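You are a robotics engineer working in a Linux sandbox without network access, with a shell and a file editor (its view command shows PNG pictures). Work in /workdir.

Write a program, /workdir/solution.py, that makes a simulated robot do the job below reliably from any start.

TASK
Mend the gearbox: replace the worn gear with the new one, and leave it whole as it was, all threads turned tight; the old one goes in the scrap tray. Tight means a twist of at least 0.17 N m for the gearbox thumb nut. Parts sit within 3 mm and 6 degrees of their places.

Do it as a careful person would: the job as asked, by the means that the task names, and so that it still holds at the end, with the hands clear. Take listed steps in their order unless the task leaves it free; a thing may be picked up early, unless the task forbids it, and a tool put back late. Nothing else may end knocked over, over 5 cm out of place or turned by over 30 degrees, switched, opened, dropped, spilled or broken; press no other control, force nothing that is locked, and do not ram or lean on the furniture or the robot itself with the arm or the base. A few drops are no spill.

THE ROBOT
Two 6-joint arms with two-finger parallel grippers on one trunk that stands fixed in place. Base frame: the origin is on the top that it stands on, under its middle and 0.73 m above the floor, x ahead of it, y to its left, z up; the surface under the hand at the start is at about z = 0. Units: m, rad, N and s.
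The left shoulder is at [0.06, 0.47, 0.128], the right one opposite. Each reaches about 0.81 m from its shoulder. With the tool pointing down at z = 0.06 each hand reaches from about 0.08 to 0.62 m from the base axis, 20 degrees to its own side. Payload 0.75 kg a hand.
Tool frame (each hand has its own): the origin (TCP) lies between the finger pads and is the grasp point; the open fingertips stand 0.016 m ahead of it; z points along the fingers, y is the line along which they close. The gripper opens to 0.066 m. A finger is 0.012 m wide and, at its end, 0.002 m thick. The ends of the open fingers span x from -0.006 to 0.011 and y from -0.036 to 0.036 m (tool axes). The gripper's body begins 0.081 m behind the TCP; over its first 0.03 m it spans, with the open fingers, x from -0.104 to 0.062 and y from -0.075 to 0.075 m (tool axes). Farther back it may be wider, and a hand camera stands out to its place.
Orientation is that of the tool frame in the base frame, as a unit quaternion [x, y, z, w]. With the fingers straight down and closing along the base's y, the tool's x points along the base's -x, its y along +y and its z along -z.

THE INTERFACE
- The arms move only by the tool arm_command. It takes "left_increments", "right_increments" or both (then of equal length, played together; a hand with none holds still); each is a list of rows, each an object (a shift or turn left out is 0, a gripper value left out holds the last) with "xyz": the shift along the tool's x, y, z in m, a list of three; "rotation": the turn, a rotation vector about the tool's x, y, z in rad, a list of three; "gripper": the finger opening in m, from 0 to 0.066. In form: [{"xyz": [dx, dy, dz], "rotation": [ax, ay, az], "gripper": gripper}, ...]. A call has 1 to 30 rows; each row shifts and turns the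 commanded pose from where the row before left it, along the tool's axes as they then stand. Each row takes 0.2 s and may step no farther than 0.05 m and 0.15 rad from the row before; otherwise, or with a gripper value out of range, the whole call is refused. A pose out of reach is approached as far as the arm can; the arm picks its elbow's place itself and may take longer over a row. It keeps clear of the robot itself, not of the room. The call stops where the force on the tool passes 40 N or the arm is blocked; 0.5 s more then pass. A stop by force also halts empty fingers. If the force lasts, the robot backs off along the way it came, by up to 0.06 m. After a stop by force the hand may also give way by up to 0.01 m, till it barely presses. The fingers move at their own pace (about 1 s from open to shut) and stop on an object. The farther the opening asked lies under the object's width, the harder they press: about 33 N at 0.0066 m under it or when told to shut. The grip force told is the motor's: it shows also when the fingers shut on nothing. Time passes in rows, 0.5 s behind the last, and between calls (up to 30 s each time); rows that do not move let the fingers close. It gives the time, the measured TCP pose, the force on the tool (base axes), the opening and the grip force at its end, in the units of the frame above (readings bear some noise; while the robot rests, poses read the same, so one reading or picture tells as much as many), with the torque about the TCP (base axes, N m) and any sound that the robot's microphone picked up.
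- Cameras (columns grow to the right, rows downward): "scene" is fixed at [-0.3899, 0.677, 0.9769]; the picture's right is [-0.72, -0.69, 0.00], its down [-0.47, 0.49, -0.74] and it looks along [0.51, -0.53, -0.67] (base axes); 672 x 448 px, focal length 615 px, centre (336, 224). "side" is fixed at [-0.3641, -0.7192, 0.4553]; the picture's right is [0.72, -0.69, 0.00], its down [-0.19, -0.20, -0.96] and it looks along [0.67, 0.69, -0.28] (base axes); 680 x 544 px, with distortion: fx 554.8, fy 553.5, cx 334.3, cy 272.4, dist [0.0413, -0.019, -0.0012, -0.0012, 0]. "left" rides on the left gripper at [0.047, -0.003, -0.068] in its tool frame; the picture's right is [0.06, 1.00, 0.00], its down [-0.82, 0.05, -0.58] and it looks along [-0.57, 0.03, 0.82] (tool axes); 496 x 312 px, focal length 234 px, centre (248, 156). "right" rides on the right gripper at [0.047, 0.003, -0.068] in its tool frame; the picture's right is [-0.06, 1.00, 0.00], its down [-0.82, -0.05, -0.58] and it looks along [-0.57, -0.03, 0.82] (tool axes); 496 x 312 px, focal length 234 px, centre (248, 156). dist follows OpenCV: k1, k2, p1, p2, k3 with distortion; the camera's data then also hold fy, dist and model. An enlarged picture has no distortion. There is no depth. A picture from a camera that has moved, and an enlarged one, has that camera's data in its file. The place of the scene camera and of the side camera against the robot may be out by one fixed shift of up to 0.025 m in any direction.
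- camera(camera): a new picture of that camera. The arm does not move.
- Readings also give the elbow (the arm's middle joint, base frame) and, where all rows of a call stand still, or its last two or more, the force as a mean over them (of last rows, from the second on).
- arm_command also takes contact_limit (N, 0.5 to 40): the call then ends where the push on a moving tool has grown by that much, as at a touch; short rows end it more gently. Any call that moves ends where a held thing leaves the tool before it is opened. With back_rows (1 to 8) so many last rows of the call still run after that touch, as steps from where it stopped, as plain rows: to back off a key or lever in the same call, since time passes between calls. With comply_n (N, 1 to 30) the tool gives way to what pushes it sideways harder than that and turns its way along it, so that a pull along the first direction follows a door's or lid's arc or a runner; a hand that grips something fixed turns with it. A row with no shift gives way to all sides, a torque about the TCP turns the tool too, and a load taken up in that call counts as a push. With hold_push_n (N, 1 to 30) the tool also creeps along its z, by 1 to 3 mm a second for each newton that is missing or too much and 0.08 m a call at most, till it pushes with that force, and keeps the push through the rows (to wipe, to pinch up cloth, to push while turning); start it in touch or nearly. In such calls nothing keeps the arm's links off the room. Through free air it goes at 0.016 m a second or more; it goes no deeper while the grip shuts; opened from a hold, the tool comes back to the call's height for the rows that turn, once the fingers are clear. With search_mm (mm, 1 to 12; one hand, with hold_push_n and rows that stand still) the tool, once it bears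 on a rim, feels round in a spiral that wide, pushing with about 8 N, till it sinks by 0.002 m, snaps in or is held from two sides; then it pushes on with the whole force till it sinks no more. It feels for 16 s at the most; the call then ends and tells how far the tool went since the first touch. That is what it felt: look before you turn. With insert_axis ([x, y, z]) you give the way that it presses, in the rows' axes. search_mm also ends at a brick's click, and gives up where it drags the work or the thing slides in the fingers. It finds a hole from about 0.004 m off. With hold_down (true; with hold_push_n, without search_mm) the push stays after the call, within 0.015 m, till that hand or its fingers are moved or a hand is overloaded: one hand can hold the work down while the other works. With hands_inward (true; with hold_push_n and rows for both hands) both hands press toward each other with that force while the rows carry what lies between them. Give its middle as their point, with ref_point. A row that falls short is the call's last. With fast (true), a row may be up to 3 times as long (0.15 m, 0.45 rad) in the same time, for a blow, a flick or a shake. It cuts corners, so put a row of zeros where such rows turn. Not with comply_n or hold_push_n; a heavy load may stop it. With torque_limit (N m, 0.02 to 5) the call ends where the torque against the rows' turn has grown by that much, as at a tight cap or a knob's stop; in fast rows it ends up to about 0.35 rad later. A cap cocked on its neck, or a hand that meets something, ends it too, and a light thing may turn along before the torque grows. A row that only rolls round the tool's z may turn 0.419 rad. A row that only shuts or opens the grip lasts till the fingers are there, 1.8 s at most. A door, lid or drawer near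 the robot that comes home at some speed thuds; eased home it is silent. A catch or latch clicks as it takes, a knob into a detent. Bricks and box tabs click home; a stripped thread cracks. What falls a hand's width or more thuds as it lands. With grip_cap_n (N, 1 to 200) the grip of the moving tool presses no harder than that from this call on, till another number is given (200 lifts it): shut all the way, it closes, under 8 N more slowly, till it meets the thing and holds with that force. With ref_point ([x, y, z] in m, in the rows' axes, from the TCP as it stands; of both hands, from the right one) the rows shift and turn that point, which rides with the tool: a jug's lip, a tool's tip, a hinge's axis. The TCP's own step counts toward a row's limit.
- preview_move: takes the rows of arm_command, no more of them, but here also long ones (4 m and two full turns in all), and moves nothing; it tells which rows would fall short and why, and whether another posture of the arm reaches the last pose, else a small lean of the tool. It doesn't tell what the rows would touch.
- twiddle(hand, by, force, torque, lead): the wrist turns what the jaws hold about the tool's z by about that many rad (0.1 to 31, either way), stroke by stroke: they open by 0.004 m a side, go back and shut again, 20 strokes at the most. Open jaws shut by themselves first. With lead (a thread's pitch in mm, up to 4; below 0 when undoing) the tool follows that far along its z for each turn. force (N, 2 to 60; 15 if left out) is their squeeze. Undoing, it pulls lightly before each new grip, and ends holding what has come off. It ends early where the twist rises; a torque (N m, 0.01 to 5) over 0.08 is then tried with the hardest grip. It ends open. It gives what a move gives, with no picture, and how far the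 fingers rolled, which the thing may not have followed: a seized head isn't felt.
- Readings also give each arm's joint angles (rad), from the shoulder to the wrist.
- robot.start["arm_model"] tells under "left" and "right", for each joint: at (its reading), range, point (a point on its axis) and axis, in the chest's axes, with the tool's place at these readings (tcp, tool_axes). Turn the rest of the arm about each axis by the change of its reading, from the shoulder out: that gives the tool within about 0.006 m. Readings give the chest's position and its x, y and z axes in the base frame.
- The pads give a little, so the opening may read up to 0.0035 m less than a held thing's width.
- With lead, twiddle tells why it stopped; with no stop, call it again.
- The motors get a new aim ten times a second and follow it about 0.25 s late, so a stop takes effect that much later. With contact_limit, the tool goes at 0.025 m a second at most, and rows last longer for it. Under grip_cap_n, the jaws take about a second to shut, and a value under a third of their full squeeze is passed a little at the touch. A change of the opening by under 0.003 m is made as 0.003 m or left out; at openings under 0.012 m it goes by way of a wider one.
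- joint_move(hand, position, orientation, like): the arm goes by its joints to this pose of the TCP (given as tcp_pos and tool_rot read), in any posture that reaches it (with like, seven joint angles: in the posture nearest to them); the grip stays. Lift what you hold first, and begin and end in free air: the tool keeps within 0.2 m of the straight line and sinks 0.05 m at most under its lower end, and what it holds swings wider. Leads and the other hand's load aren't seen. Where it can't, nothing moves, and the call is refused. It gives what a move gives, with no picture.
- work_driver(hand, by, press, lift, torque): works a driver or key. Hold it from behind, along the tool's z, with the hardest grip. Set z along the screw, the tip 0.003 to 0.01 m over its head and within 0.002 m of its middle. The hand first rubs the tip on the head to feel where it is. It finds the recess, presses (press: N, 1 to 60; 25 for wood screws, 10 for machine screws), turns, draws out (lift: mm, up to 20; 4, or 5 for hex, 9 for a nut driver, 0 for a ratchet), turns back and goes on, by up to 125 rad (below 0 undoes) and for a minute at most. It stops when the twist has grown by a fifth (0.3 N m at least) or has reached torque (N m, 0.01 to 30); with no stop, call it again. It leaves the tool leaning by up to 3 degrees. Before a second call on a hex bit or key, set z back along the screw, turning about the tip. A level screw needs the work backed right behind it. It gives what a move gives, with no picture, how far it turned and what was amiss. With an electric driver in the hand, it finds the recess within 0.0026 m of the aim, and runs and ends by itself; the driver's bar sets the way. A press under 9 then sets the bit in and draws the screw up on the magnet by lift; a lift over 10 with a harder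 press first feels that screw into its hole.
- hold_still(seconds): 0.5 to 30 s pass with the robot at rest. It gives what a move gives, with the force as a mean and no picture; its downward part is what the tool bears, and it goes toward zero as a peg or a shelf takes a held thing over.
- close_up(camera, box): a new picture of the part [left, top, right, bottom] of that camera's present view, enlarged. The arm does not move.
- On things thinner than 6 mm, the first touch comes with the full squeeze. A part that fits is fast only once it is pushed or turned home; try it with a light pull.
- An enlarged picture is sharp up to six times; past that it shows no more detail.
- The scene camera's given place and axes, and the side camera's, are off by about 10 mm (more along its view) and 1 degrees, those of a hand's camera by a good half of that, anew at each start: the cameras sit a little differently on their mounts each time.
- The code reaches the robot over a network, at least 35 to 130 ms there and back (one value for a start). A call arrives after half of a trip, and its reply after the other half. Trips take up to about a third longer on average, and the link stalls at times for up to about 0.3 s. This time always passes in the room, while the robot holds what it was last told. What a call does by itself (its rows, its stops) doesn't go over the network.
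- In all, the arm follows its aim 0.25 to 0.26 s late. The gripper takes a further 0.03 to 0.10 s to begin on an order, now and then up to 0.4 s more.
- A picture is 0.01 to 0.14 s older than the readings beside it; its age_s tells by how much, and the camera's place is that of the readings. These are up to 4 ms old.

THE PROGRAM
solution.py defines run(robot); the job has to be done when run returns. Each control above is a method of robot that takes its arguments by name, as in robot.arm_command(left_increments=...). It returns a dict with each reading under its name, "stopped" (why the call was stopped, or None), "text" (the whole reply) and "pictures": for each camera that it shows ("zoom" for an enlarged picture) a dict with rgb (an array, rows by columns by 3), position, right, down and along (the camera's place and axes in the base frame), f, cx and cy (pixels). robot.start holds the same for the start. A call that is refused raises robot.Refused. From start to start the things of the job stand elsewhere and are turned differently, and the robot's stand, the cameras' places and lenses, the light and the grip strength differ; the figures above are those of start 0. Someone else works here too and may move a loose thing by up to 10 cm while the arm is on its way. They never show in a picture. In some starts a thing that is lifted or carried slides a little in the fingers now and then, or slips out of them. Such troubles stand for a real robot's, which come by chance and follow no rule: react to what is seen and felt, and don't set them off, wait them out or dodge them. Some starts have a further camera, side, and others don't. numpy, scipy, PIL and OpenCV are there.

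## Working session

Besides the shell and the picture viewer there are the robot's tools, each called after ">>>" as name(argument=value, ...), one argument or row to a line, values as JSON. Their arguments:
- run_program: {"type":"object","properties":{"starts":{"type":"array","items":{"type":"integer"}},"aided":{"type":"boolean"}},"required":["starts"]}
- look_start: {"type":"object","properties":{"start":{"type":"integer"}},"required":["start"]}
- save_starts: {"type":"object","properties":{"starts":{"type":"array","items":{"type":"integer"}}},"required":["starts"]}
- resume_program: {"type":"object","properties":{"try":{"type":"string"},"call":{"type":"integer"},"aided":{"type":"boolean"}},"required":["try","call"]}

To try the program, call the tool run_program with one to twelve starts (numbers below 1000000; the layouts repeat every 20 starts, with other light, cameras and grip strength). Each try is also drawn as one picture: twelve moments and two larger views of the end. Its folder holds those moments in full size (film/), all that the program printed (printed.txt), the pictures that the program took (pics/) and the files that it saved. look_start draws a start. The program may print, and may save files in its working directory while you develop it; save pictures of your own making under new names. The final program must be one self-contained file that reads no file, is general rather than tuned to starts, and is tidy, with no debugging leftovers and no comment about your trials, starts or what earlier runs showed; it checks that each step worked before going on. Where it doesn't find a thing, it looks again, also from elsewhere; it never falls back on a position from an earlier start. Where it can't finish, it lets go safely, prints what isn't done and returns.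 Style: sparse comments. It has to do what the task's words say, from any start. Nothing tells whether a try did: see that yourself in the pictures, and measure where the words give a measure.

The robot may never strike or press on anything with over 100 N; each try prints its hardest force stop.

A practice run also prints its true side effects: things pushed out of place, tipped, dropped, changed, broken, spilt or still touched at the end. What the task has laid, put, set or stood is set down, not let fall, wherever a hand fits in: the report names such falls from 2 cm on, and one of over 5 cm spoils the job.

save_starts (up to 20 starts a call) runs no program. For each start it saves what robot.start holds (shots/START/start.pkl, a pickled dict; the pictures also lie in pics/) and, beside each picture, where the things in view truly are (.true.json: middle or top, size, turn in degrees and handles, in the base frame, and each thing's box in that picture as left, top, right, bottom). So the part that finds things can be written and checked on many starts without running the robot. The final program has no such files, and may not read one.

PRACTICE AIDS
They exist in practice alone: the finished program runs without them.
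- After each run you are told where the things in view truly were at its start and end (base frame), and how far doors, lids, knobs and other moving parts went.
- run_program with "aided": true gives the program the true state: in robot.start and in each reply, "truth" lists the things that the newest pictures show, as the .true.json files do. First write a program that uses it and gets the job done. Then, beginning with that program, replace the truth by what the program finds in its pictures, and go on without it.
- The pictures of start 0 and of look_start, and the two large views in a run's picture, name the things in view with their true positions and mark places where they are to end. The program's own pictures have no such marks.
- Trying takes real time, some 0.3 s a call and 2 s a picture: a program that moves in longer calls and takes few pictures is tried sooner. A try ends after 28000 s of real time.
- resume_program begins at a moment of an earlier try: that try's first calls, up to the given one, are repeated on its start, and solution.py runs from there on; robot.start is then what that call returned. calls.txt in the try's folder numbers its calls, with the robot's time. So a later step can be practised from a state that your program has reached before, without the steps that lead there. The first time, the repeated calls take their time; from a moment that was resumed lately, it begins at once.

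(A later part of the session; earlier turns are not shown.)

```bash
cd /workdir; ls; wc -l dev/{vis,kit,arm,job}.py; cat dev/job.py
```

```text
dev
pics
runs
shots
solution.py
start0
view
  446 dev/vis.py
  128 dev/kit.py
  342 dev/arm.py
  822 dev/job.py
 1738 total
from kit import *
from arm import *
from devlog import note, show, checkpoint
#<
REACH = 0.548  # from the shoulder, with the fingers straight down
CLEAR = 0.112  # a height over everything on the bench
GAP = 0.015  # how much wider than a part the fingers open
WRIST = 2.9  # how far the wrist turns to either side
TWIST = 0.17
TIP, PADS = np.array([0, 0, 0.0145]), np.array([0, 0, 0.008])
MEETING = np.array([0.22, 0, 0.27])
TURNS = np.array([0, 30, -30, 60, -60, 90, -90, 120, -120]) * DEG
NUDGES = np.array([(0, 0), (0, 0), (0, 1), (0, -1), (1, 0), (-1, 0)]) * 1.1 * MM


def room(things, points):
    """How far each set of points stays from the things."""
    return np.min([t.distance(points).min(-1) for t in things], 0)


def opening(width):
    return min(width + GAP, 0.066)


def levelled(T, height):
    """A thing that seems to lean only a little lies flat."""
    if tilt(T) > 3.5 * DEG:
        return T
    return raised(pose(apply(T, UP * height), align(T[:3, 2], UP) @ T[:3, :3]), -height)


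class Job:
    def __init__(self, robot):
        self.robot = robot
        self.arms = [Arm(robot, "left"), Arm(robot, "right")]
        self.survey, self.case_lost = Survey(self.arms), True
        self.nuts, self.bridge, self.middle, self.tray = [nut(STUD), nut(-STUD)], bridge(), middle_gear(), scrap_tray()
        self.worn, self.new = first_gear("worn gear", "brown"), first_gear("new gear", "white")
        self.new.mounted, self.new.lost, self.tray.lost = False, True, True
        self.parts = self.nuts + [self.bridge, self.middle, self.worn, self.new, self.tray]
        self.arm, self.held, self.hold = self.arms[0], None, None
        self.kept_free = {}

    # Where things are

    def where(self, part):
        if part is self.held:
            return self.arm.here() @ self.hold
        return self.seat(part, part.height) if part.mounted else part.pose

    def seat(self, part, height=0.0):
        return raised(self.survey.case @ part.seat, height)

    def gearbox(self):
        back = np.eye(4) if self.survey.case is None else inv(self.survey.case)
        shape = CASE + [OUTPUT_GEAR]
        for part in self.parts:
            if part.mounted:
                shape.append(Placed(raised(part.seat, part.height), part.solids, part is self.bridge))
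            elif not part.lost:
                shape.append(Placed(back @ self.where(part), part.solids, False))
        return shape

    def obstacles(self, *but):
        loose = [Placed(self.where(p), p.solids) for p in self.parts if p not in but and not p.lost]
        return POLE + [Placed(self.survey.case, BULK)] + loose

    def distance(self, arm, T):
        return apart(T[..., :3, 3], arm.shoulder)

    def arm_for(self, *places):
        """The arm that reaches all these places, else the one nearest to the first."""
        best = min(self.arms, key=lambda arm: max(self.distance(arm, T) for T in places))
        if all(self.distance(best, T) < REACH for T in places):
            return best
        return min(self.arms, key=lambda arm: self.distance(arm, places[0]))

    def heading(self, arm):
        """Along the gearbox, away from the arm's shoulder."""
        along = self.survey.case[:3, 1] * np.sign(self.survey.case[:3, 1] @ (self.survey.case[:3, 3] - arm.shoulder))
        return np.arctan2(along[1], along[0])

    def hand_on(self, arm, part, T, turn_by=0.0):
        if part.round:
            return pose(apply(T, UP * part.grip), align(UP, T[:3, 2]) @ downward(self.heading(arm) + turn_by))
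        along = T[:3, :3] @ self.survey.case[:3, :3].T @ downward(self.heading(arm))
        return pose(apply(T, UP * part.grip), along) @ pose((0.018, 0, 0))

    def ease(self, part, hand, width):
        """The room that the hand has at a part, or its slack in reach if that is less; enough counts as no more."""
        in_tray = not self.tray.lost and apart(hand[:3, 3], self.tray.pose[:3, 3]) < 0.035
        things = self.obstacles(part, self.tray) if in_tray else self.obstacles(part)
        slack = self.arm.slack(hand @ pose((0, 0, -0.045)))
        return min(room(things, apply(hand, hand_points(opening(width)))), slack, 6 * MM)

    def grasp(self, part):
        """The hand's pose and the width that it closes on. The hand turns, shifts or leans for room and reach."""
        T = self.where(part)
        if part.mounted:
            return self.hand_on(self.arm, part, T), part.width
        if part.round:
            hands = [(self.hand_on(self.arm, part, T, a), part.width) for a in TURNS]
        else:
            shifts = [pose((x, y, 0)) for x in (0, -0.02, -0.04) for y in (0, 0.004, -0.004)]
            hands = [(self.hand_on(self.arm, part, T) @ shift, part.width) for shift in shifts]
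        if part is self.middle and tilt(T) > 10 * DEG:
            across = downward(np.arctan2(-T[1, 2], -T[0, 2])) @ turn([0, min(65 * DEG - tilt(T), 0), 0])
            hands.append((pose(apply(T, UP * part.top / 2), across) @ pose(-PADS), 2 * part.radius))
        leans = [pose(TIP, turn([0, a * DEG, 0])) @ pose(-TIP - UP * abs(a) * 0.1 * MM) for a in (0, -12, 12, -24, 24)]
        grasps = [(hand @ lean, width) for lean in leans for hand, width in hands if tilt(hand @ lean) > 140 * DEG]
        for hand, width in sorted(grasps, key=lambda grasp: -self.ease(part, *grasp)):
            if abs(self.arm.roll_for(hand)) < WRIST:
                return hand, width
        part.lost = True
        raise Trouble("the %s lies too awkwardly" % part.name)

    def carrying(self, T, heading=None):
        """The hand's pose that brings the held part to T."""
        if self.held.round:
            R = downward(self.heading(self.arm) if heading is None else heading) @ self.hold[:3, :3]
            T = pose(T[:3, 3], align(R[:, 2], T[:3, 2]) @ R)
        return T @ inv(self.hold)

    def free_spot(self, part, arms, stretch=0.0):
        """A place on the board, or else on the table beside it, with room for the part and these arms' fingers.

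        Where two arms share no such place, the one that is to take the part may stretch for it.
        """
        rim = strokes(level(part.rim, 0.008), level(np.roll(part.rim, -1, 0), 0.008), 0.01)[:, :3]
        grid = scatter(UP * BOARD, 0.33, 0.01)[:, :3, 3]
        foot = (grid[:, None] + rim)[..., :2]
        on_board = ((foot > BOARD_SPAN[0] + 0.005) & (foot < BOARD_SPAN[1] - 0.005)).all((1, 2))
        beside = (foot < BOARD_SPAN[0] - 0.02).all(1).any(1) & (foot < BOARD_SPAN[1]).all((1, 2))
        grid[beside, 2] = 0
        grid = grid[on_board | beside]
        T = pose(R=self.survey.case[:3, :3])
        places = apply(self.survey.case, grid)
        things = self.obstacles(part) + [Placed(K, p.solids) for p, K in self.kept_free.items() if p is not part]
        spare = np.minimum(room(things, apply(T, rim) + places[:, None]) - 0.018, places[:, 0] - 0.11)
        for arm in arms:
            hand = self.hand_on(arm, part, T)
            away = apart(hand[:3, 3] + places, arm.shoulder)
            fingers = apply(hand, hand_points(opening(part.width)))
            spare = np.minimum(spare, room(things, fingers + places[:, None]) - 0.008)
            reach = REACH - 0.008 + stretch * (arm is not self.arm)
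            spare = np.minimum(spare, 3 * np.minimum(reach - away, away - 0.25))
        if spare.max() < -0.004:
            if len(arms) > 1 and stretch < 0.05:
                return self.free_spot(part, arms, stretch + 0.02)
            raise Trouble("there is no room for the %s" % part.name)
        merit = np.clip(spare, 0, 0.012) + 10 * np.minimum(spare, 0) + 0.7 * grid[:, 2]
        return pose(places[np.argmax(merit - 0.03 * apart(places, self.where(part)[:3, 3]))], T[:3, :3])

    # Looking

    def look(self, needed=True):
        """Sees the gearbox, which corrects its place and the hand's."""
        arm = self.arm
        view = arm.picture()
        prior, cov = self.survey.expect(arm)
        fit = locate(view, self.gearbox(), prior, 2 * cov + spread(.5, .5, .5, .2, .2, .2), arm.cover())
        show(self, "look", view, fit, prior)
        if fit.share > 0.35 and fit.hits > 15:
            self.survey.learn(arm, fit.X, 4 * fit.cov)
        elif needed and fit.count > 45:
            self.case_lost = True
            raise Trouble("the gearbox is not where it was")
        return view

    def cover(self, part):
        """Tells which points of the camera's frame the fingers, the gearbox or the other parts hide."""
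        back, fingers = inv(self.arm.eye()), self.arm.cover()
        if part is self.held or part.mounted:
            return fingers
        others = [p for p in self.parts if p not in (part, self.tray) and not p.lost]
        things = [Placed(back @ self.survey.case, CASE, False)]
        things += [Placed(back @ self.where(p), p.solids, False) for p in others]
        return lambda P: np.any([fingers(P)] + [t.hides(P, np.zeros(3), 0) for t in things], 0)

    def see(self, part, guess, cov, view=None, enough=0.22):
        """The part's pose near a guess, or None if it isn't there."""
        arm = self.arm
        X = inv(arm.eye()) @ guess
        middle = apply(X, UP * part.top / 2)
        zoom = (1500 + 50 * part.teeth) * middle[2] / arm.lens.f if part.teeth else 1
        if zoom > 1.4:
            view = arm.close_up(middle, zoom)
        elif view is None:
            view = arm.picture()
        twists = (0,)
        if part.teeth:
            twists = np.arange(-1, 2) / 3 * 2 * np.pi / part.teeth
            cov = cov + spread(0, 0, 0, 0, 0, 150 / part.teeth)
        slides = (0, -SHAFT, SHAFT) if part is self.bridge and (part.lost or part.fallen) else (0,)
        fits = [locate(view, part.exact, X @ pose((0, y, 0)), cov, self.cover(part), part.rough, twists) for y in slides]
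        fit = max(fits, key=lambda f: f.hits)
        colour = colouring(view, fit.X[None], part.colours[:1])[0] / part.colours[0][2]
        show(self, "see", view, fit, X, part, colour)
        good = fit.share > enough and fit.hits > 10 and colour > 0.2 and facing(fit.X) > 0.35
        if good and part is self.bridge and part.lost:
            holes = refine(view, HOLES, self.cover(part), fit.X, fit.X, fit.cov / 100)
            note("HOLES", round(holes.hits), holes.count)
            good = holes.share > 0.3 and holes.hits > 12
        return arm.eye() @ fit.X if good else None

    def measure(self, view=None):
        """Sees how the held part sits in the fingers."""
        if self.arm.width < self.held.width / 2:
            raise Trouble("the %s left the fingers" % self.held.name)
        for cov in (spread(1.5, .4, 1.5, .7, 3, .7), spread(4, .5, 4, 1.5, 10, 3)):
            T = self.see(self.held, self.where(self.held), moved(cov, pose(-PADS) @ self.hold), view)
            if T is not None:
                self.hold = inv(self.arm.here()) @ T
                return
        note("UNMEASURED", self.held.name)

    def lookouts(self, hints, middle):
        """Leads a hand from one point of view to the next: over the hints, then over the bench, from a middle out."""
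        top = [np.array([x, y, 0]) for x in (0.2, 0.38) for y in (-0.36, -0.18, 0, 0.18, 0.36)]
        top.sort(key=lambda p: apart(p, middle))
        for turn_by in (0, 1.1, -1.1):
            for target in hints + top:
                arm = self.arm if self.held else min(self.arms, key=lambda a: apart(target, a.shoulder))
                outward = (target - arm.shoulder)[:2]
                heading = np.arctan2(outward[1], outward[0]) + turn_by
                place = outward - 0.11 * np.array([np.cos(heading), np.sin(heading)])
                place *= np.clip(np.linalg.norm(place), 0.22, 0.52) / np.linalg.norm(place)
                place = np.clip(place + arm.shoulder[:2], (0.17, -0.45), (0.45, 0.45))
                if place[0] - target[0] > 0.05:
                    heading = np.arctan2(*(target[:2] - place)[::-1])
                self.use(arm)
                self.travel(arm.within_reach(pose(np.r_[place, 0.18], downward(heading))), None if self.held else 0.066)
                if arm.sureness < 0.8 and not self.held:
                    arm.see_fingers()
                yield arm.picture() if self.case_lost else self.look(needed=False)

    def overview(self):
        return View(self.robot.camera(camera="scene")["pictures"]["scene"])

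    def find_gearbox(self):
        scene = self.overview()
        T, share = spot_gearbox(scene, scene.told, self.gearbox())
        note("scene gearbox", None if T is None else T[:2, 3], share)
        for view in self.lookouts([T[:3, 3]] if share > 0.3 else [], (0.3, 0)):
            T, share = spot_gearbox(view, self.arm.eye(), self.gearbox(), self.arm.cover())
            note("hand gearbox", None if T is None else T[:2, 3], share)
            if share > 0.4:
                self.survey.restart(T)
                self.case_lost = False
                self.look()
                return
        raise LookupError("the gearbox is nowhere to be seen")

    def doubt_of(self, part, T, eye, lean):
        """The covariance of a pose that was guessed from one picture."""
        ray = np.r_[apply(inv(T), eye[:3, 3]), 0, 0, 0] * 0.03
        cov = spread(2, 2, 2, lean, lean, 0.1) if part.round else spread(6, 6, 2, lean / 3, lean / 3, 6)
        return moved(cov, pose(-UP * part.top / 2)) + np.outer(ray, ray)

    def candidates(self, part, view, eye, cover=None):
        """Likely poses of a part: level ones on the bench, and for a fallen part any on the gearbox too."""
        pitch, yaws = (2.5 * MM, (0,)) if part.round else (7 * MM, np.arange(-90, 90, 9) * DEG)
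        places = scatter(np.array([0.03, 0, BOARD]), 0.4, pitch, yaws)
        beside = CASE[0].distance(places[:, :3, 3])
        above = [pose(UP * (z - BOARD)) @ places[beside < 0.012] for z in (CASE_TOP, 0.056, 0.07, 0.083) if part.fallen]
        places = self.survey.case @ np.vstack([places[(places[:, 0, 3] < 0.19) & (beside > 0.008)]] + above)
        at = places[:, :3, 3]
        nearest = np.minimum(*(apart(at, arm.shoulder) for arm in self.arms))
        in_reach = (at[:, 0] > 0.04) & (nearest > 0.13) & (nearest < 0.62)
        places = places[in_reach & (apart(at, eye[:3, 3]) < 1.3 * eye[2, 3])]
        for twin in self.parts:
            if twin is not part and twin.name == part.name and not twin.lost:
                ray = self.where(twin)[:3, 3] - eye[:3, 3]
                aside = np.linalg.norm(np.cross(places[:, :3, 3] - eye[:3, 3], ray), axis=1) / np.linalg.norm(ray)
                places = places[aside > 0.017]
        looks = part.colours, part.solids, 0.7 if part.round else 2
        found = sweep(view, eye, places, *looks, cover, 3)
        note("candidates", part.name, [(np.round(T[:3, 3], 3).tolist(), round(float(s), 2)) for T, s in found])
        found = [T for T, score in found if score > max(0.75, 0.8 * found[0][1])]
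< truncated lines 294-500 >
...art)
            self.use(self.arm_for(self.where(part), *goals))
            self.fetch(part)
        for _ in range(3):
            if part is not self.middle or self.arm.width < part.width:
                return
            self.hand_over(part)
        raise Trouble("the %s does not come the right way up" % part.name)

    def pick_up_for(self, part, goal):
        """Gets the part into a hand that reaches the goal, by way of the board if need be."""
        for _ in range(4):
            self.pick_up(part, goal)
            if self.distance(self.arm, goal) < REACH or self.arm is self.arm_for(goal):
                return
            self.lay(self.free_spot(part, self.arms))
            self.use(self.arm_for(goal))
            self.fetch(part)
        raise Trouble("no hand reaches the place of the %s" % part.name)

    # Fitting

    def line_up(self, wrist=None):
        """Holds the part right over its shaft or stud; returns the hand's pose as a function of the part's height.

        After misses, the aim goes a little to each side in turn.
        """
        arm, part, heading = self.arm, self.held, None
        nudge = NUDGES[part.tries % len(NUDGES)]

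        def at(height):
            return self.carrying(self.seat(part, height) @ pose((*nudge, 0)), heading)

        self.travel(at(part.rise + 0.02))
        self.measure(self.look())
        slid = miss(inv(self.hand_on(arm, part, self.seat(part))) @ self.seat(part), self.hold)
        lean = np.arccos(np.clip(-self.hold[2, 2], -1, 1))
        note("HOLD", part.name, np.round(slid[:3] * 1e3, 1), round(lean / DEG, 1))
        if np.linalg.norm(slid[:2]) > (4 if wrist is None else 1.6) * MM or abs(slid[2]) > 4 * MM or lean > 8 * DEG:
            self.lay(self.free_spot(part, [arm]))
            raise Trouble("the %s slid in the fingers" % part.name)
        part.tries += 1
        if wrist is not None:
            arm.roll_to(wrist)
            heading = arm.heading()
        arm.move(at(part.rise + 0.005), pace=0.008)
        for _ in range(2):
            self.measure(self.look())
            off = miss(self.where(part), at(part.rise + 0.005) @ self.hold)
            arm.settle(at(part.rise + 0.005), self.hold[:3, 3], height=2 * MM, lean=(0.8 if part.round else 0.3) * DEG)
            if np.linalg.norm(off[:2]) < 2.5 * MM:
                break
        return at

    def height_of(self, part):
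        return self.where(part)[2, 3] - self.seat(part)[2, 3]

    def fit(self, part):
        """Slides a gear or the bridge down to its seat."""
        for _ in NUDGES:
            self.pick_up_for(part, self.seat(part))
            arm, at = self.arm, self.line_up()
            arm.move(at(part.rise - 0.007), pace=0.003, free=False)
            note("ENTER", part.name, round(self.height_of(part) * 1e3, 1), arm.force)
            if self.height_of(part) < part.rise - 0.003:
                arm.move(at(-0.0025), pace=0.006, free=False)
                self.survey.stir(0.7 * MM, 0.4 * DEG)
                self.measure(self.look())
                off = gap(self.seat(part), self.where(part))
                note("SEAT", part.name, np.round(off[:3] * 1e3, 1), round(tilt(self.where(part)) / DEG, 1), arm.force)
                if np.linalg.norm(off[:2]) < 2.5 * MM and off[2] < 2 * MM and tilt(self.where(part)) < 2.5 * DEG:
                    self.let_go()
                    part.mounted = True
                    arm.move(raised(arm.here(), 0.03), pace=0.015)
                    return
            arm.move(raised(arm.here(), part.rise + 0.012 - self.height_of(part)), pace=0.008, free=False)
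            self.survey.stir(1 * MM, 0.5 * DEG)
        raise Trouble("the %s does not go on" % part.name)

    # The thumb nuts

    def nut_height(self, nut, guess, doubt=1.5):
        T = self.see(nut, self.seat(nut, guess), spread(.4, .4, doubt, .3, .3, .1), self.look())
        return None if T is None else T[2, 3] - self.seat(nut)[2, 3]

    def embrace(self, nut, wrist, check):
        """Brings the open fingers round a nut on its stud, with the wrist wound up."""
        arm, width = self.arm, nut.width + 0.01

        def over(by):
            return pose(apply(self.where(nut), UP * (nut.grip + by)), downward(arm.heading()))

        if np.linalg.norm(miss(arm.here(), over(0))[:3]) < 0.008:
            arm.roll_to(wrist, width)
        else:
            self.travel(raised(self.hand_on(arm, nut, self.where(nut)), 0.026), width)
            self.look()
            for angle in (wrist,) if arm.rolled else (-0.4 * wrist, wrist):
                arm.roll_to(angle)
                self.look()
            arm.rolled = check = True
            arm.settle(over(0.024), side=1.2 * MM, height=3 * MM, lean=1 * DEG)
            arm.move(over(0), pace=0.008)
        if check:
            seen = self.nut_height(nut, nut.height)
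            note("NUT", round(nut.height * 1e3, 2), "seen", seen and round(seen * 1e3, 2))
            if seen is None:
                raise Trouble("the thumb nut can't be seen")
            if abs(seen - nut.height) > 1.5 * MM:
                nut.height = float(np.clip(seen, 0, THREAD))
        arm.settle(over(0), PADS, side=0.6 * MM, height=1.8 * MM, lean=0.7 * DEG)

    def stroke(self, nut, wrist, **options):
        arm, before = self.arm, self.arm.q[5]
        whole = arm.roll_to(wrist, 0, **options)
        self.survey.stir(0.7 * MM, 0.3 * DEG)
        note("STROKE", arm.clock, whole, arm.width, round(arm.q[5], 3), arm.reply[arm.side + "_moment"])
        if abs(arm.width - nut.width + 0.001) > 0.004:
            raise Trouble("the fingers lost the thumb nut")
        nut.height = float(np.clip(nut.height + (arm.q[5] - before) / (2 * np.pi) * PITCH, 0, THREAD + 0.5 * MM))
        return whole

    def comes_off(self, nut):
        """Pulls lightly, and sees whether the nut comes along."""
        arm, before = self.arm, self.arm.here()
        arm.move(raised(before, 0.004), free=False)
        lifted = arm.here()[2, 3] - before[2, 3]
        seen = self.nut_height(nut, min(nut.height, THREAD) + lifted / 2, 2.5)
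        note("PULL", round(lifted * 1e3, 1), "height", round(nut.height * 1e3, 2), "seen", seen and round(seen * 1e3, 2), arm.force)
        if seen is not None and seen > THREAD + 1.5 * MM:
            nut.height = seen
            return True
        arm.move(before, free=False)
        return False

    def unscrew(self, nut):
        self.use(self.arm_for(self.where(nut)))
        for count in range(12):
            self.embrace(nut, -WRIST, count % 2 == 0)
            self.stroke(nut, WRIST)
            if nut.height > THREAD - 0.3 * MM and self.comes_off(nut):
                self.take_up(nut)
                return
        raise Trouble("the thumb nut does not come off")

    def start_thread(self, nut):
        for _ in NUDGES:
            self.pick_up_for(nut, self.seat(nut))
            arm, at = self.arm, self.line_up(WRIST)
            arm.move(at(THREAD - 0.003), pace=0.004, free=False)
            note("ENTER", nut.name, round(self.height_of(nut) * 1e3, 1), arm.force)
            if apart(self.where(nut)[:3, 3], at(0) @ self.hold[:, 3]) > 2.2 * MM:
                arm.move(raised(arm.here(), 0.012), pace=0.008, free=False)
                continue
            nut.mounted, nut.height, self.held = True, THREAD, None
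            self.stroke(nut, -WRIST)
            if not self.comes_off(nut):
                return
            self.take_up(nut)
        raise Trouble("the thumb nut does not take")

    def inch(self):
        """Turns the wrist clockwise by a small step and tells the twist that it takes."""
        arm = self.arm
        arm.play(arm.roll_rows(-0.05) + [{}])
        note("TIGHT", round(arm.q[5], 3), arm.reply[arm.side + "_moment"][2], arm.width)
        return arm.reply[arm.side + "_moment"][2]

    def tighten(self, nut):
        """Turns until the twist, less the wrist's own friction, is well over what is asked. Regrips after a slip."""
        arm = self.arm
        for margin in (1.8, 1.6, 1.3):
            self.embrace(nut, 1.2, True)
            friction = np.mean([self.inch() for _ in range(5)][1:])
            arm.grip(0)
            self.survey.stir(1 * MM, 1.5 * DEG)
            width, twists = arm.width, [self.inch() - friction for _ in range(2)]
            while arm.width > width - 0.8 * MM:
                twists.append(self.inch() - friction)
                twist = np.mean(twists[-3:])
                if twist > margin * TWIST:
                    note("TIGHTENED", "friction %.2f twist %.2f" % (friction, twist), len(twists), margin, width, arm.width)
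                    return True
                if len(twists) > 7 and twist < np.mean(twists[-8:-5]) + 0.02:
                    break
            note("REGRIP", np.round(twists, 2), width, arm.width)
            if max(twists) < TWIST:
                break
        return False

    def screw_on(self, nut):
        if nut.lost:
            self.hunt(nut)
        if nut.mounted:
            self.use(self.arm_for(self.where(nut)))
        else:
            self.start_thread(nut)
        for count in range(12):
            self.embrace(nut, WRIST, count % 2 == 0)
            near = nut.height < 1.5 * MM
            whole = self.stroke(nut, -WRIST, pace=0.2 if near else 0.41, torque_limit=0.06 if near else 0.12)
            if count in (2, 6) and nut.height > THREAD - 1.8 * MM and self.comes_off(nut):
                self.take_up(nut)
                break
            if not whole and nut.height < 1.5 * MM and self.tighten(nut):
                self.arm.grip(nut.width + 0.01)
                nut.height = 0.0
                seen = self.nut_height(nut, 0)
                note("NUT home", seen)
                if seen is not None and seen < 1.5 * MM:
                    self.arm.move(raised(self.arm.here(), 0.03), pace=0.015)
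                    return
        raise Trouble("the thumb nut does not get tight")

    # The job

    def survey_bench(self):
        for part in (self.tray, self.new):
            if part.lost:
                self.hunt(part)
        for part, goal in ((self.new, self.seat(self.new)), (self.worn, self.tray.pose)):
            if self.distance(self.arm_for(self.where(part), goal), goal) > REACH - 0.005:
                self.kept_free[part] = self.free_spot(part, self.arms)
                break
        for part in (self.bridge, self.middle):
            self.kept_free[part] = self.free_spot(part, [self.arm_for(self.seat(part))])

    def set_aside(self, part):
        if part.lost:
            self.hunt(part)
        if part.mounted and part in self.nuts:
            self.unscrew(part)
        elif part.mounted or part.fallen or self.held is part:
            self.pick_up(part)
        if self.held is part:
            self.lay(self.free_spot(part, [self.arm]))

    def tray_floor(self):
        return pose(self.tray.pose[:3, 3] * [1, 1, 0] + UP * (BOARD + 0.004))

    def scrap(self, part):
        for _ in range(3):
            if self.tray.lost:
                self.hunt(self.tray)
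            self.pick_up_for(part, self.tray.pose)
            self.travel(self.carrying(raised(self.tray_floor(), 0.11)))
            self.measure(self.look())
            self.observe(self.tray, 5)
            self.lay(self.tray_floor())
            self.arm.move(raised(self.arm.here(), 0.06), width=0.066)
            self.observe(self.tray, 5)
            off = gap(self.tray.pose, part.pose)
            note("SCRAP", np.round(off[:3] * 1e3, 1))
            if abs(off[0]) < 0.031 and abs(off[1]) < 0.019 and tilt(part.pose) < 10 * DEG:
                return
        raise Trouble("the %s is not in the tray" % part.name)

    def recover(self):
        """Gets the hand back to where a step can begin again."""
        arm, part = self.arm, self.held
        if part is not None:
            arm.grip(0)
            if arm.width < part.width / 2:
                part.pose, part.lost, part.fallen, self.held = self.where(part), True, True, None
        if self.held is None:
            arm.grip(opening(max(arm.width, 0.02)))
        rise = CLEAR + 0.03 - arm.here()[2, 3]
        if rise > 0:
            arm.move(arm.within_reach(raised(arm.here(), rise)), pace=0.012, free=False)

    def steps(self):
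        yield "find the tray and the new gear", self.survey_bench, ()
        for part in self.nuts + [self.bridge, self.middle]:
            yield "take off the " + part.name, self.set_aside, (part,)
        yield "lay the worn gear in the scrap tray", self.scrap, (self.worn,)
        for part in (self.new, self.middle, self.bridge):
            yield "fit the " + part.name, self.fit, (part,)
        for part in self.nuts:
            yield "screw the thumb nut on tight", self.screw_on, (part,)

    def attempt(self, action, arguments):
        bumps = 0
        for count in range(7):
            try:
                if count:
                    self.recover()
                for arm in self.arms:
                    if not arm.sureness:
                        arm.see_fingers()
                if self.case_lost:
                    self.find_gearbox()
                return action(*arguments)
            except Trouble as trouble:
                print("Trying again:", trouble)
                note("TROUBLE", self.arm.clock, trouble)
                bumps += "force" in str(trouble)
                if bumps == 3:
                    raise LookupError("the hand keeps meeting something")
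        raise LookupError("it went wrong too often")

    def withdraw(self):
        """Sets down what is held and takes both hands away."""
        for _ in range(3):
            try:
                if self.held is not None:
                    self.recover()
                if self.held is not None:
                    if self.arm.width > 0.04:
                        self.hold = pose(PADS + UP * self.held.radius, downward(0))
                    self.lay(self.free_spot(self.held, [self.arm]))
                if self.arm.width < 0.03:
                    self.arm.grip(0.04)
                for arm in sorted(self.arms, key=lambda a: a is not self.arm):
                    if not arm.parked:
                        self.park(arm)
                return
            except Trouble:
                pass

    def work(self):
        steps = list(self.steps())
        for done, (name, action, arguments) in enumerate(steps):
            checkpoint(self, done, name)
            try:
                self.attempt(action, arguments)
            except Exception as reason:
                note("CRASH", __import__("traceback").format_exc())
                print("Giving up at '%s': %s." % (name, reason))
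                print("Not done: %s." % "; ".join(each[0] for each in steps[done:]))
                return
        print("The gearbox is mended.")


def run(robot):
    job = Job(robot)
    job.work()
    job.withdraw()
```

```bash
cd /workdir; cat dev/arm.py; cat dev/drops2.py
```

```text
from vis import *
from devlog import note
from scipy.linalg import block_diag
#<
JOINTS = [0, 1, 3, 4, 5, 6]
PLAY = np.array([3, 17.5, 8.5, 4, 5, 3.5]) * 1e-3
LEVERS = np.array([0.3, 0.3, 0.2, 0.1, 0.1, 0.01])
STRETCH = 0.6
UP = np.array([0, 0, 1.0])


class Trouble(Exception):
    """A step went wrong and may be tried again."""


def downward(yaw):
    """Fingers down; the hand camera looks toward the heading yaw."""
    return turn([0, 0, yaw]) @ np.diag([-1.0, 1, -1])


def miss(A, B):
    """Shift and turn from pose A to pose B, in the outer axes."""
    return np.r_[B[:3, 3] - A[:3, 3], Rotation.from_matrix(B[:3, :3] @ A[:3, :3].T).as_rotvec()]


def shifted(T, x):
    return pose(T[:3, 3] + x[:3], turn(x[3:]) @ T[:3, :3] if len(x) > 3 else T[:3, :3])


def raised(T, by):
    return shifted(T, UP * by)


def hand_points(opening):
    """Points on the outside of the fingers, the camera and the gripper's body, in the tool frame."""
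    fingers = [(x, side * (opening / 2 + 0.002 + 0.385 * h), 0.0145 - h) for h in np.arange(0, 0.09, 0.012)
               for x in (-0.003 - 0.31 * h, 0.002, 0.008 + 0.22 * h) for side in (-1, 1)]
    camera = [(x, y, -0.05) for x in (0.03, 0.055, 0.08) for y in (-0.025, 0, 0.025)]
    body = [(x, y, -0.081) for x in (-0.104, -0.02, 0.062) for y in (-0.075, 0, 0.075)]
    return np.array(fingers + camera + body)


class Chain:
    def __init__(self, model, chest):
        self.tool = chest @ pose(model["tcp"], Rotation.from_matrix(np.array(model["tool_axes"]).T).as_matrix())
        axes = np.array(model["axis"])[JOINTS] @ chest[:3, :3].T
        self.sense = np.r_[np.ones(5), -np.sign(axes[5] @ self.tool[:3, 2])]
        self.axes = axes * (self.sense / np.linalg.norm(axes, axis=1))[:, None]
        self.zero = np.array(model["at"])[JOINTS] * self.sense
        self.range = np.array(model["range"])[JOINTS]
        self.points = apply(chest, np.array(model["point"])[JOINTS])

    def forward(self, q):
        T, points, axes = np.eye(4), [], []
        for point, axis, R in zip(self.points, self.axes, turn(self.axes * (q - self.zero)[:, None])):
            points.append(apply(T, point))
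            axes.append(T[:3, :3] @ axis)
            T = T @ pose(point - R @ point, R)
        T = T @ self.tool
        return T, np.vstack([np.cross(axes, T[:3, 3] - np.array(points)).T, np.array(axes).T])

    def solve(self, goal, q):
        for _ in range(40):
            T, J = self.forward(q)
            e = miss(T, goal)
            if np.abs(e).max() < 1e-6:
                break
            dq = np.linalg.solve(J.T @ J + 1e-5 * np.eye(6), J.T @ e)
            q = np.clip(q + dq / max(1, np.abs(dq).max() / 0.3), self.range[:, 0] + 0.03, self.range[:, 1] - 0.03)
        return q


class Friction:
    """Learns where each joint's aim rests, and how far it has to lead before the joint slides."""

    def __init__(self):
        self.rest, self.play = np.zeros(6), PLAY.copy()
        self.cov = np.tile(np.diag([4e-3, 1.2e-3]) ** 2, (6, 1, 1))

    def doubt(self, amount):
        self.cov[:, 0, 0] += np.square(amount)

    def learn(self, way, lag, travel):
        self.doubt(8e-4 + 0.01 * np.minimum(travel, 0.5) + 0.02 * min(travel @ LEVERS, 0.2))
        self.cov[:, 1, 1] += 1.3e-4 ** 2
        for j in np.flatnonzero(way):
            h = np.array([1, way[j]])
            gain = self.cov[j] @ h / (h @ self.cov[j] @ h + (1.4e-3 + 0.03 * min(travel[j], 0.05)) ** 2)
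            change = gain * (lag[j] - self.rest[j] - way[j] * self.play[j])
            self.rest[j] += change[0]
            self.play[j] = np.clip(self.play[j] + change[1], 0.5 * PLAY[j], 2 * PLAY[j])
            self.cov[j] -= np.outer(gain, h @ self.cov[j])


class Arm:
    """One arm. Poses given to it and told by it are true ones, in the base frame."""

    def __init__(self, robot, side):
        self.robot, self.side = robot, side
        start = robot.start
        self.chain = Chain(start["arm_model"][side], pose(start["chest position"], np.array(start["chest axes"]).T))
        self.shoulder = self.chain.points[1]
        self.friction, self.bias = Friction(), np.zeros(12)
        self.take(start)
        self.aim = self.q.copy()
        self.lens = View(start["pictures"][side])
        self.told_mount = inv(self.lens.told) @ self.reading
        self.fingers, self.mount, self.sureness = self.told_mount, self.told_mount, 0
        self.last_look, self.rolled, self.parked = self.q, False, False

    def see_fingers(self):
        """Sees where the fingers truly are before the hand's camera."""
        shots = []
        for width in (0.03, 0.066):
            self.grip(width)
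            shots.append((self.picture(), self.width))
        X, share = find_fingers(shots, self.told_mount)
        note("FINGERS", self.side, round(share, 2), np.round(gap(self.told_mount, X)[:3] * 1e3, 1))
        if share > self.sureness:
            if not self.sureness or np.linalg.norm(gap(self.fingers, X)[:3]) > 2 * MM:
                self.fingers = self.mount = X
            self.sureness = share

    def cover(self):
        return finger_cover(self.fingers, self.width)

    def take(self, reply):
        s = self.side
        self.reply, self.clock = reply, reply["clock"]
        self.width, self.force = reply[s + "_width"], np.array(reply[s + "_contact_force"])
        self.reading = pose(reply[s + "_tcp_pos"], Rotation.from_quat(reply[s + "_tool_rot"]).as_matrix())
        self.q = self.chain.solve(self.reading, np.array(reply[s + "_joint angles"])[JOINTS] * self.chain.sense)

    def error(self, q):
        """How far the hand truly is from its reading."""
        return self.chain.forward(q)[1] @ self.bias[:6] + self.bias[6:]

    def here(self):
        return shifted(self.reading, self.error(self.q))

    def eye(self):
        return self.here() @ inv(self.mount)

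    def heading(self):
        R = self.here()
        return np.arctan2(-R[1, 0], -R[0, 0])

    def slack(self, T):
        """How much farther the arm could stretch with the hand at T."""
        wrist = apply(shifted(T, -self.error(self.q)), apply(inv(self.chain.tool), self.chain.points[4]))
        return STRETCH - np.linalg.norm(wrist - self.shoulder)

    def within_reach(self, T):
        inward = (self.shoulder - T[:3, 3]) * [1, 1, 0]
        return shifted(T, inward / np.linalg.norm(inward) * 1.3 * max(0.003 - self.slack(T), 0))

    def joints_for(self, goal, q=None):
        q = self.q if q is None else q
        for _ in range(2):
            q = self.chain.solve(shifted(goal, -self.error(q)), q)
        return q

    def roll_for(self, goal):
        return self.joints_for(goal, np.r_[self.q[:5], 0])[5]

    def rows(self, aims):
        """Turns joint aims into rows of tool steps."""
        rows, last = [], self.chain.forward(self.aim)[0]
        for q in aims:
            T = self.chain.forward(q)[0]
            x = gap(last, T)
            n = int(max(np.linalg.norm(x[:3]) / 0.049, np.linalg.norm(x[3:]) / 0.149)) + 1
            for k in range(n):
                xyz = turn(-x[3:] * k / n) @ x[:3] / n
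                rows.append({"xyz": np.round(xyz, 6).tolist(), "rotation": np.round(x[3:] / n, 6).tolist()})
            last = T
        self.aim = np.array(aims[-1])
        return rows

    def roll_rows(self, by, most=0.41):
        """Rows that turn the wrist by so much, anticlockwise seen from behind the hand."""
        n = int(abs(by) / most) + 1
        self.aim[5] += by
        return [{"rotation": [0, 0, -by / n]} for _ in range(n)]

    def roll_to(self, angle, width=None, pace=0.41, **options):
        """Sets the fingers, then turns the wrist. Tells whether it got there without a stop on torque."""
        grip = [] if width is None else [{"gripper": float(width)}]
        return self.play(grip + self.roll_rows(angle - self.aim[5], pace), **options)

    def play(self, rows, **options):
        self.parked = False
        for i in range(0, len(rows), 30):
            try:
                self.take(self.robot.arm_command(**{self.side + "_increments": rows[i:i + 30]}, **options))
            except self.robot.Refused as refusal:
                self.aim = self.q + self.friction.rest
                raise Trouble(str(refusal))
            why = self.reply["stopped"]
            if why:
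                note("    STOP", self.clock, why)
                self.aim = self.q.copy()
                self.friction.rest[:] = 0
                self.friction.doubt(0.004 + PLAY)
                if options and "torque" in why:
                    return False
                raise Trouble(why.split(";")[0])
        return True

    def follow(self, path, width=None, free=True):
        """Leads the joints along a path, taking up each one's friction play, and then eases off."""
        friction = self.friction
        aims, last, way, run = [], self.q, np.zeros(6), np.zeros(6)
        for q in path:
            going = np.abs(q - last) > 5e-4
            run = np.where(going & (np.sign(q - last) != way), 0, run) + going * np.abs(q - last)
            way = np.where(going, np.sign(q - last), way)
            last = np.where(going, q, last)
            aims.append(last + friction.rest + way * friction.play)
        rows = self.rows(aims + [aims[-1], last + friction.rest])
        if width is not None:
            rows[0]["gripper"] = float(width)
        self.play(rows)
        note("    went", self.clock, len(rows), np.round((last - path[0]) * 1e3, 1), "short", np.round((last - self.q) * 1e3, 1), "rest", np.round(friction.rest * 1e3, 1), "play", np.round(friction.play * 1e3, 1))
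        if free:
            friction.learn(way, aims[-1] - self.q, run)

    def line(self, goal, pace=0.03, start=None, q=None):
        """Joint path of a straight move that starts and ends softly."""
        A = self.here() if start is None else start
        q = self.q if q is None else q
        x = miss(A, goal)
        a, b = miss(self.chain.forward(q)[0], A), self.error(self.joints_for(goal, q))
        n = int(np.ceil(1.25 * max(np.linalg.norm(x[:3]) / pace, np.linalg.norm(x[3:]) / 0.14, 1e-6)))
        path = []
        for t in np.arange(1, n + 1) / n:
            t = 0.3 * t + 0.7 * t * t * (3 - 2 * t)
            T = shifted(shifted(A, t * x), -(a + t * (b - a)))
            last, q = q, self.chain.solve(T, q)
            if np.abs(miss(self.chain.forward(q)[0], T)).max() > 0.01 or np.abs(q - last).max() > 0.5:
                raise Trouble("the arm can't go that way")
            path.append(q)
        return path

    def move(self, *goals, pace=0.03, **options):
        path, start = [], None
        for goal in goals:
            if self.slack(goal) < -0.005:
                raise Trouble("a place is out of reach")
            path += self.line(goal, pace, start, path[-1] if path else None)
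            start = goal
        self.follow(path, **options)

    def settle(self, goal, point=(0, 0, 0), side=0.4 * MM, height=1.2 * MM, lean=0.5 * DEG):
        """Creeps until a point of the tool is at its place, moving as few joints as possible."""
        goal, lever = goal @ pose(point), goal[:3, :3] @ point
        scale = 1 / np.array([side, side, height, lean, lean, lean])
        for attempt in range(14):
            e = miss(self.here() @ pose(point), goal) * scale
            note("    settle", self.side, np.round(e / scale / ([MM] * 3 + [DEG] * 3), 1))
            if max(np.hypot(e[0], e[1]), abs(e[2]), np.hypot(e[3], e[4]), abs(e[5])) < 1 + 0.02 * attempt ** 2:
                return
            J = self.chain.forward(self.q)[1]
            J = np.vstack([J[:3] + np.cross(J[3:].T, lever).T, J[3:]]) * scale[:, None]
            options = []
            for code in range(1, 64):
                used = (code >> np.arange(6)) & 1 > 0
                dq = np.zeros(6)
                dq[used] = np.linalg.lstsq(J[:, used], e, rcond=None)[0]
                options.append((((J @ dq - e) ** 2).sum() + ((J * 8e-4)[:, used] ** 2).sum(), code, dq))
            dq = min(options)[2]
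            self.follow([self.q + dq / max(1, np.abs(dq).max() / 0.1)])
        raise Trouble("the hand does not get to its place")

    def grip(self, width):
        self.play([{"gripper": float(width)}])

    def picture(self):
        return View(self.robot.camera(camera=self.side)["pictures"][self.side])

    def close_up(self, point, zoom):
        """An enlarged picture round a point of the camera's frame."""
        half = self.lens.size / 2 / min(zoom, 6)
        middle = np.clip(self.lens.project(point), half, self.lens.size - half)
        box = [int(round(b)) for b in np.r_[middle - half, middle + half]]
        return View(self.robot.close_up(camera=self.side, box=box)["pictures"]["zoom"])


class Survey:
    """A Kalman filter for the gearbox's place, each arm's reading error and its camera's mount."""

    def __init__(self, arms):
        self.case, self.arms = None, arms
        one = [np.eye(6) * 0.012 ** 2, spread(6, 6, 5, 2.5, 2.5, 2.5), spread(2.5, 1.2, 0.05, 0.4, 0.4, 0.02)]
        self.cov = block_diag(np.zeros((3, 3)), *one, *one)

    def restart(self, case):
        self.case = case
        self.cov[:3], self.cov[:, :3] = 0, 0
        self.stir(12 * MM, 2.5 * DEG)

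    def stir(self, shift, twist):
        self.cov[:3, :3] += np.diag([shift, shift, twist]) ** 2

    def slot(self, arm):
        return 3 + 18 * self.arms.index(arm)

    def doubt(self, arm, cov):
        i = self.slot(arm) + 6
        self.cov[i:i + 6, i:i + 6] += cov

    def effect(self, arm):
        """How the state's errors show in the hand's pose as seen against the gearbox."""
        T, J = arm.here(), arm.chain.forward(arm.q)[1]
        d, i = T[:3, 3] - self.case[:3, 3], self.slot(arm)
        H = np.zeros((6, len(self.cov)))
        H[[0, 1, 5, 0, 1], [0, 1, 2, 2, 2]] = -1, -1, -1, d[1], -d[0]
        H[:, i:i + 18] = np.c_[J, np.eye(6), -np.kron(np.eye(2), T[:3, :3])]
        return H

    def expect(self, arm):
        """The gearbox's pose in the camera's frame, and its covariance."""
        travel = np.abs(arm.q - arm.last_look) @ LEVERS
        arm.last_look = arm.q
        self.doubt(arm, spread(1, 1, 1, .35, .35, .35) * (0.02 + travel / 0.1))
        T, H = arm.here(), self.effect(arm)
        H = np.kron(np.eye(2), T[:3, :3].T) @ H
        return arm.mount @ inv(T) @ self.case, moved(H @ self.cov @ H.T, inv(T) @ self.case)

    def learn(self, arm, X, cov):
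        T, H = self.case @ inv(X) @ arm.mount, self.effect(arm)
        A = np.kron(np.eye(2), T[:3, :3])
        noise = A @ moved(cov, inv(self.case) @ T) @ A.T + spread(.1, .1, .1, .05, .05, .05)
        gain = self.cov @ H.T @ np.linalg.inv(H @ self.cov @ H.T + noise)
        x = gain @ miss(arm.here(), T)
        self.cov -= gain @ H @ self.cov
        self.cov = (self.cov + self.cov.T) / 2
        self.case = shifted(self.case, np.array([x[0], x[1], 0, 0, 0, x[2]]))
        for each in self.arms:
            i = self.slot(each)
            each.bias = each.bias + x[i:i + 12]
            each.mount = each.mount @ step(x[i + 12:i + 18])
"""Dev only: lets the bridge fall, rolled by a random angle."""
import sys,itertools,traceback; sys.path.insert(0,'/workdir/dev')
from drops import *
def rig2(job,seed):
    job.rng=np.random.default_rng(seed); job.armed=None
    follow=Arm.follow
    def dropping(arm,path,width=None,free=True):
        part=job.held
        if job.armed is not None and part is job.armed and len(path)>=6 and free and arm.width<.035:
            high=[i for i,q in enumerate(path) if arm.chain.forward(q)[0][2,3]>.115]
            if high:
                job.armed=None; k=high[int(job.rng.uniform()*len(high))]
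                follow(arm,path[:k+1])
                roll=job.rng.uniform(20,58)*job.rng.choice([-1,1])
                try: arm.move(raised(arm.here(),.006)@pose(PADS,turn([roll*DEG,0,0]))@pose(-PADS))
                except Trouble as t:
                    if 'left the tool' in str(t): raise
                    roll=0
                at=(inv(job.survey.case)@job.where(part))[:3,3]
                arm.grip(.05); arm.play([{}]*3); arm.move(raised(arm.here(),.01)@pose(PADS,turn([-roll*DEG,0,0]))@pose(-PADS)); arm.grip(0)
                note('DROP',part.name,arm.clock,np.round(at*1e3),'roll %.0f'%roll,'G',np.round(job.survey.case[:2,3],3),truth(job,part.name))
                raise Trouble('dropped on purpose')
        follow(arm,path,width,free)
    Arm.follow=dropping
    look=Job.lookouts
    Job.lookouts=lambda s,h,m:itertools.islice(look(s,h,m),18)
def run(robot):
    import builtins; JM=sys.modules['job']; JM.print=lambda *a:None
    job=Job(Rec(robot)); seed=int(abs(robot.start['left_contact_force'][0]*1e3+robot.start['pictures']['scene']['rgb'].sum()))
    preamble(job,3); rig2(job,seed); trials(job,job.bridge,20,until=1100)
```

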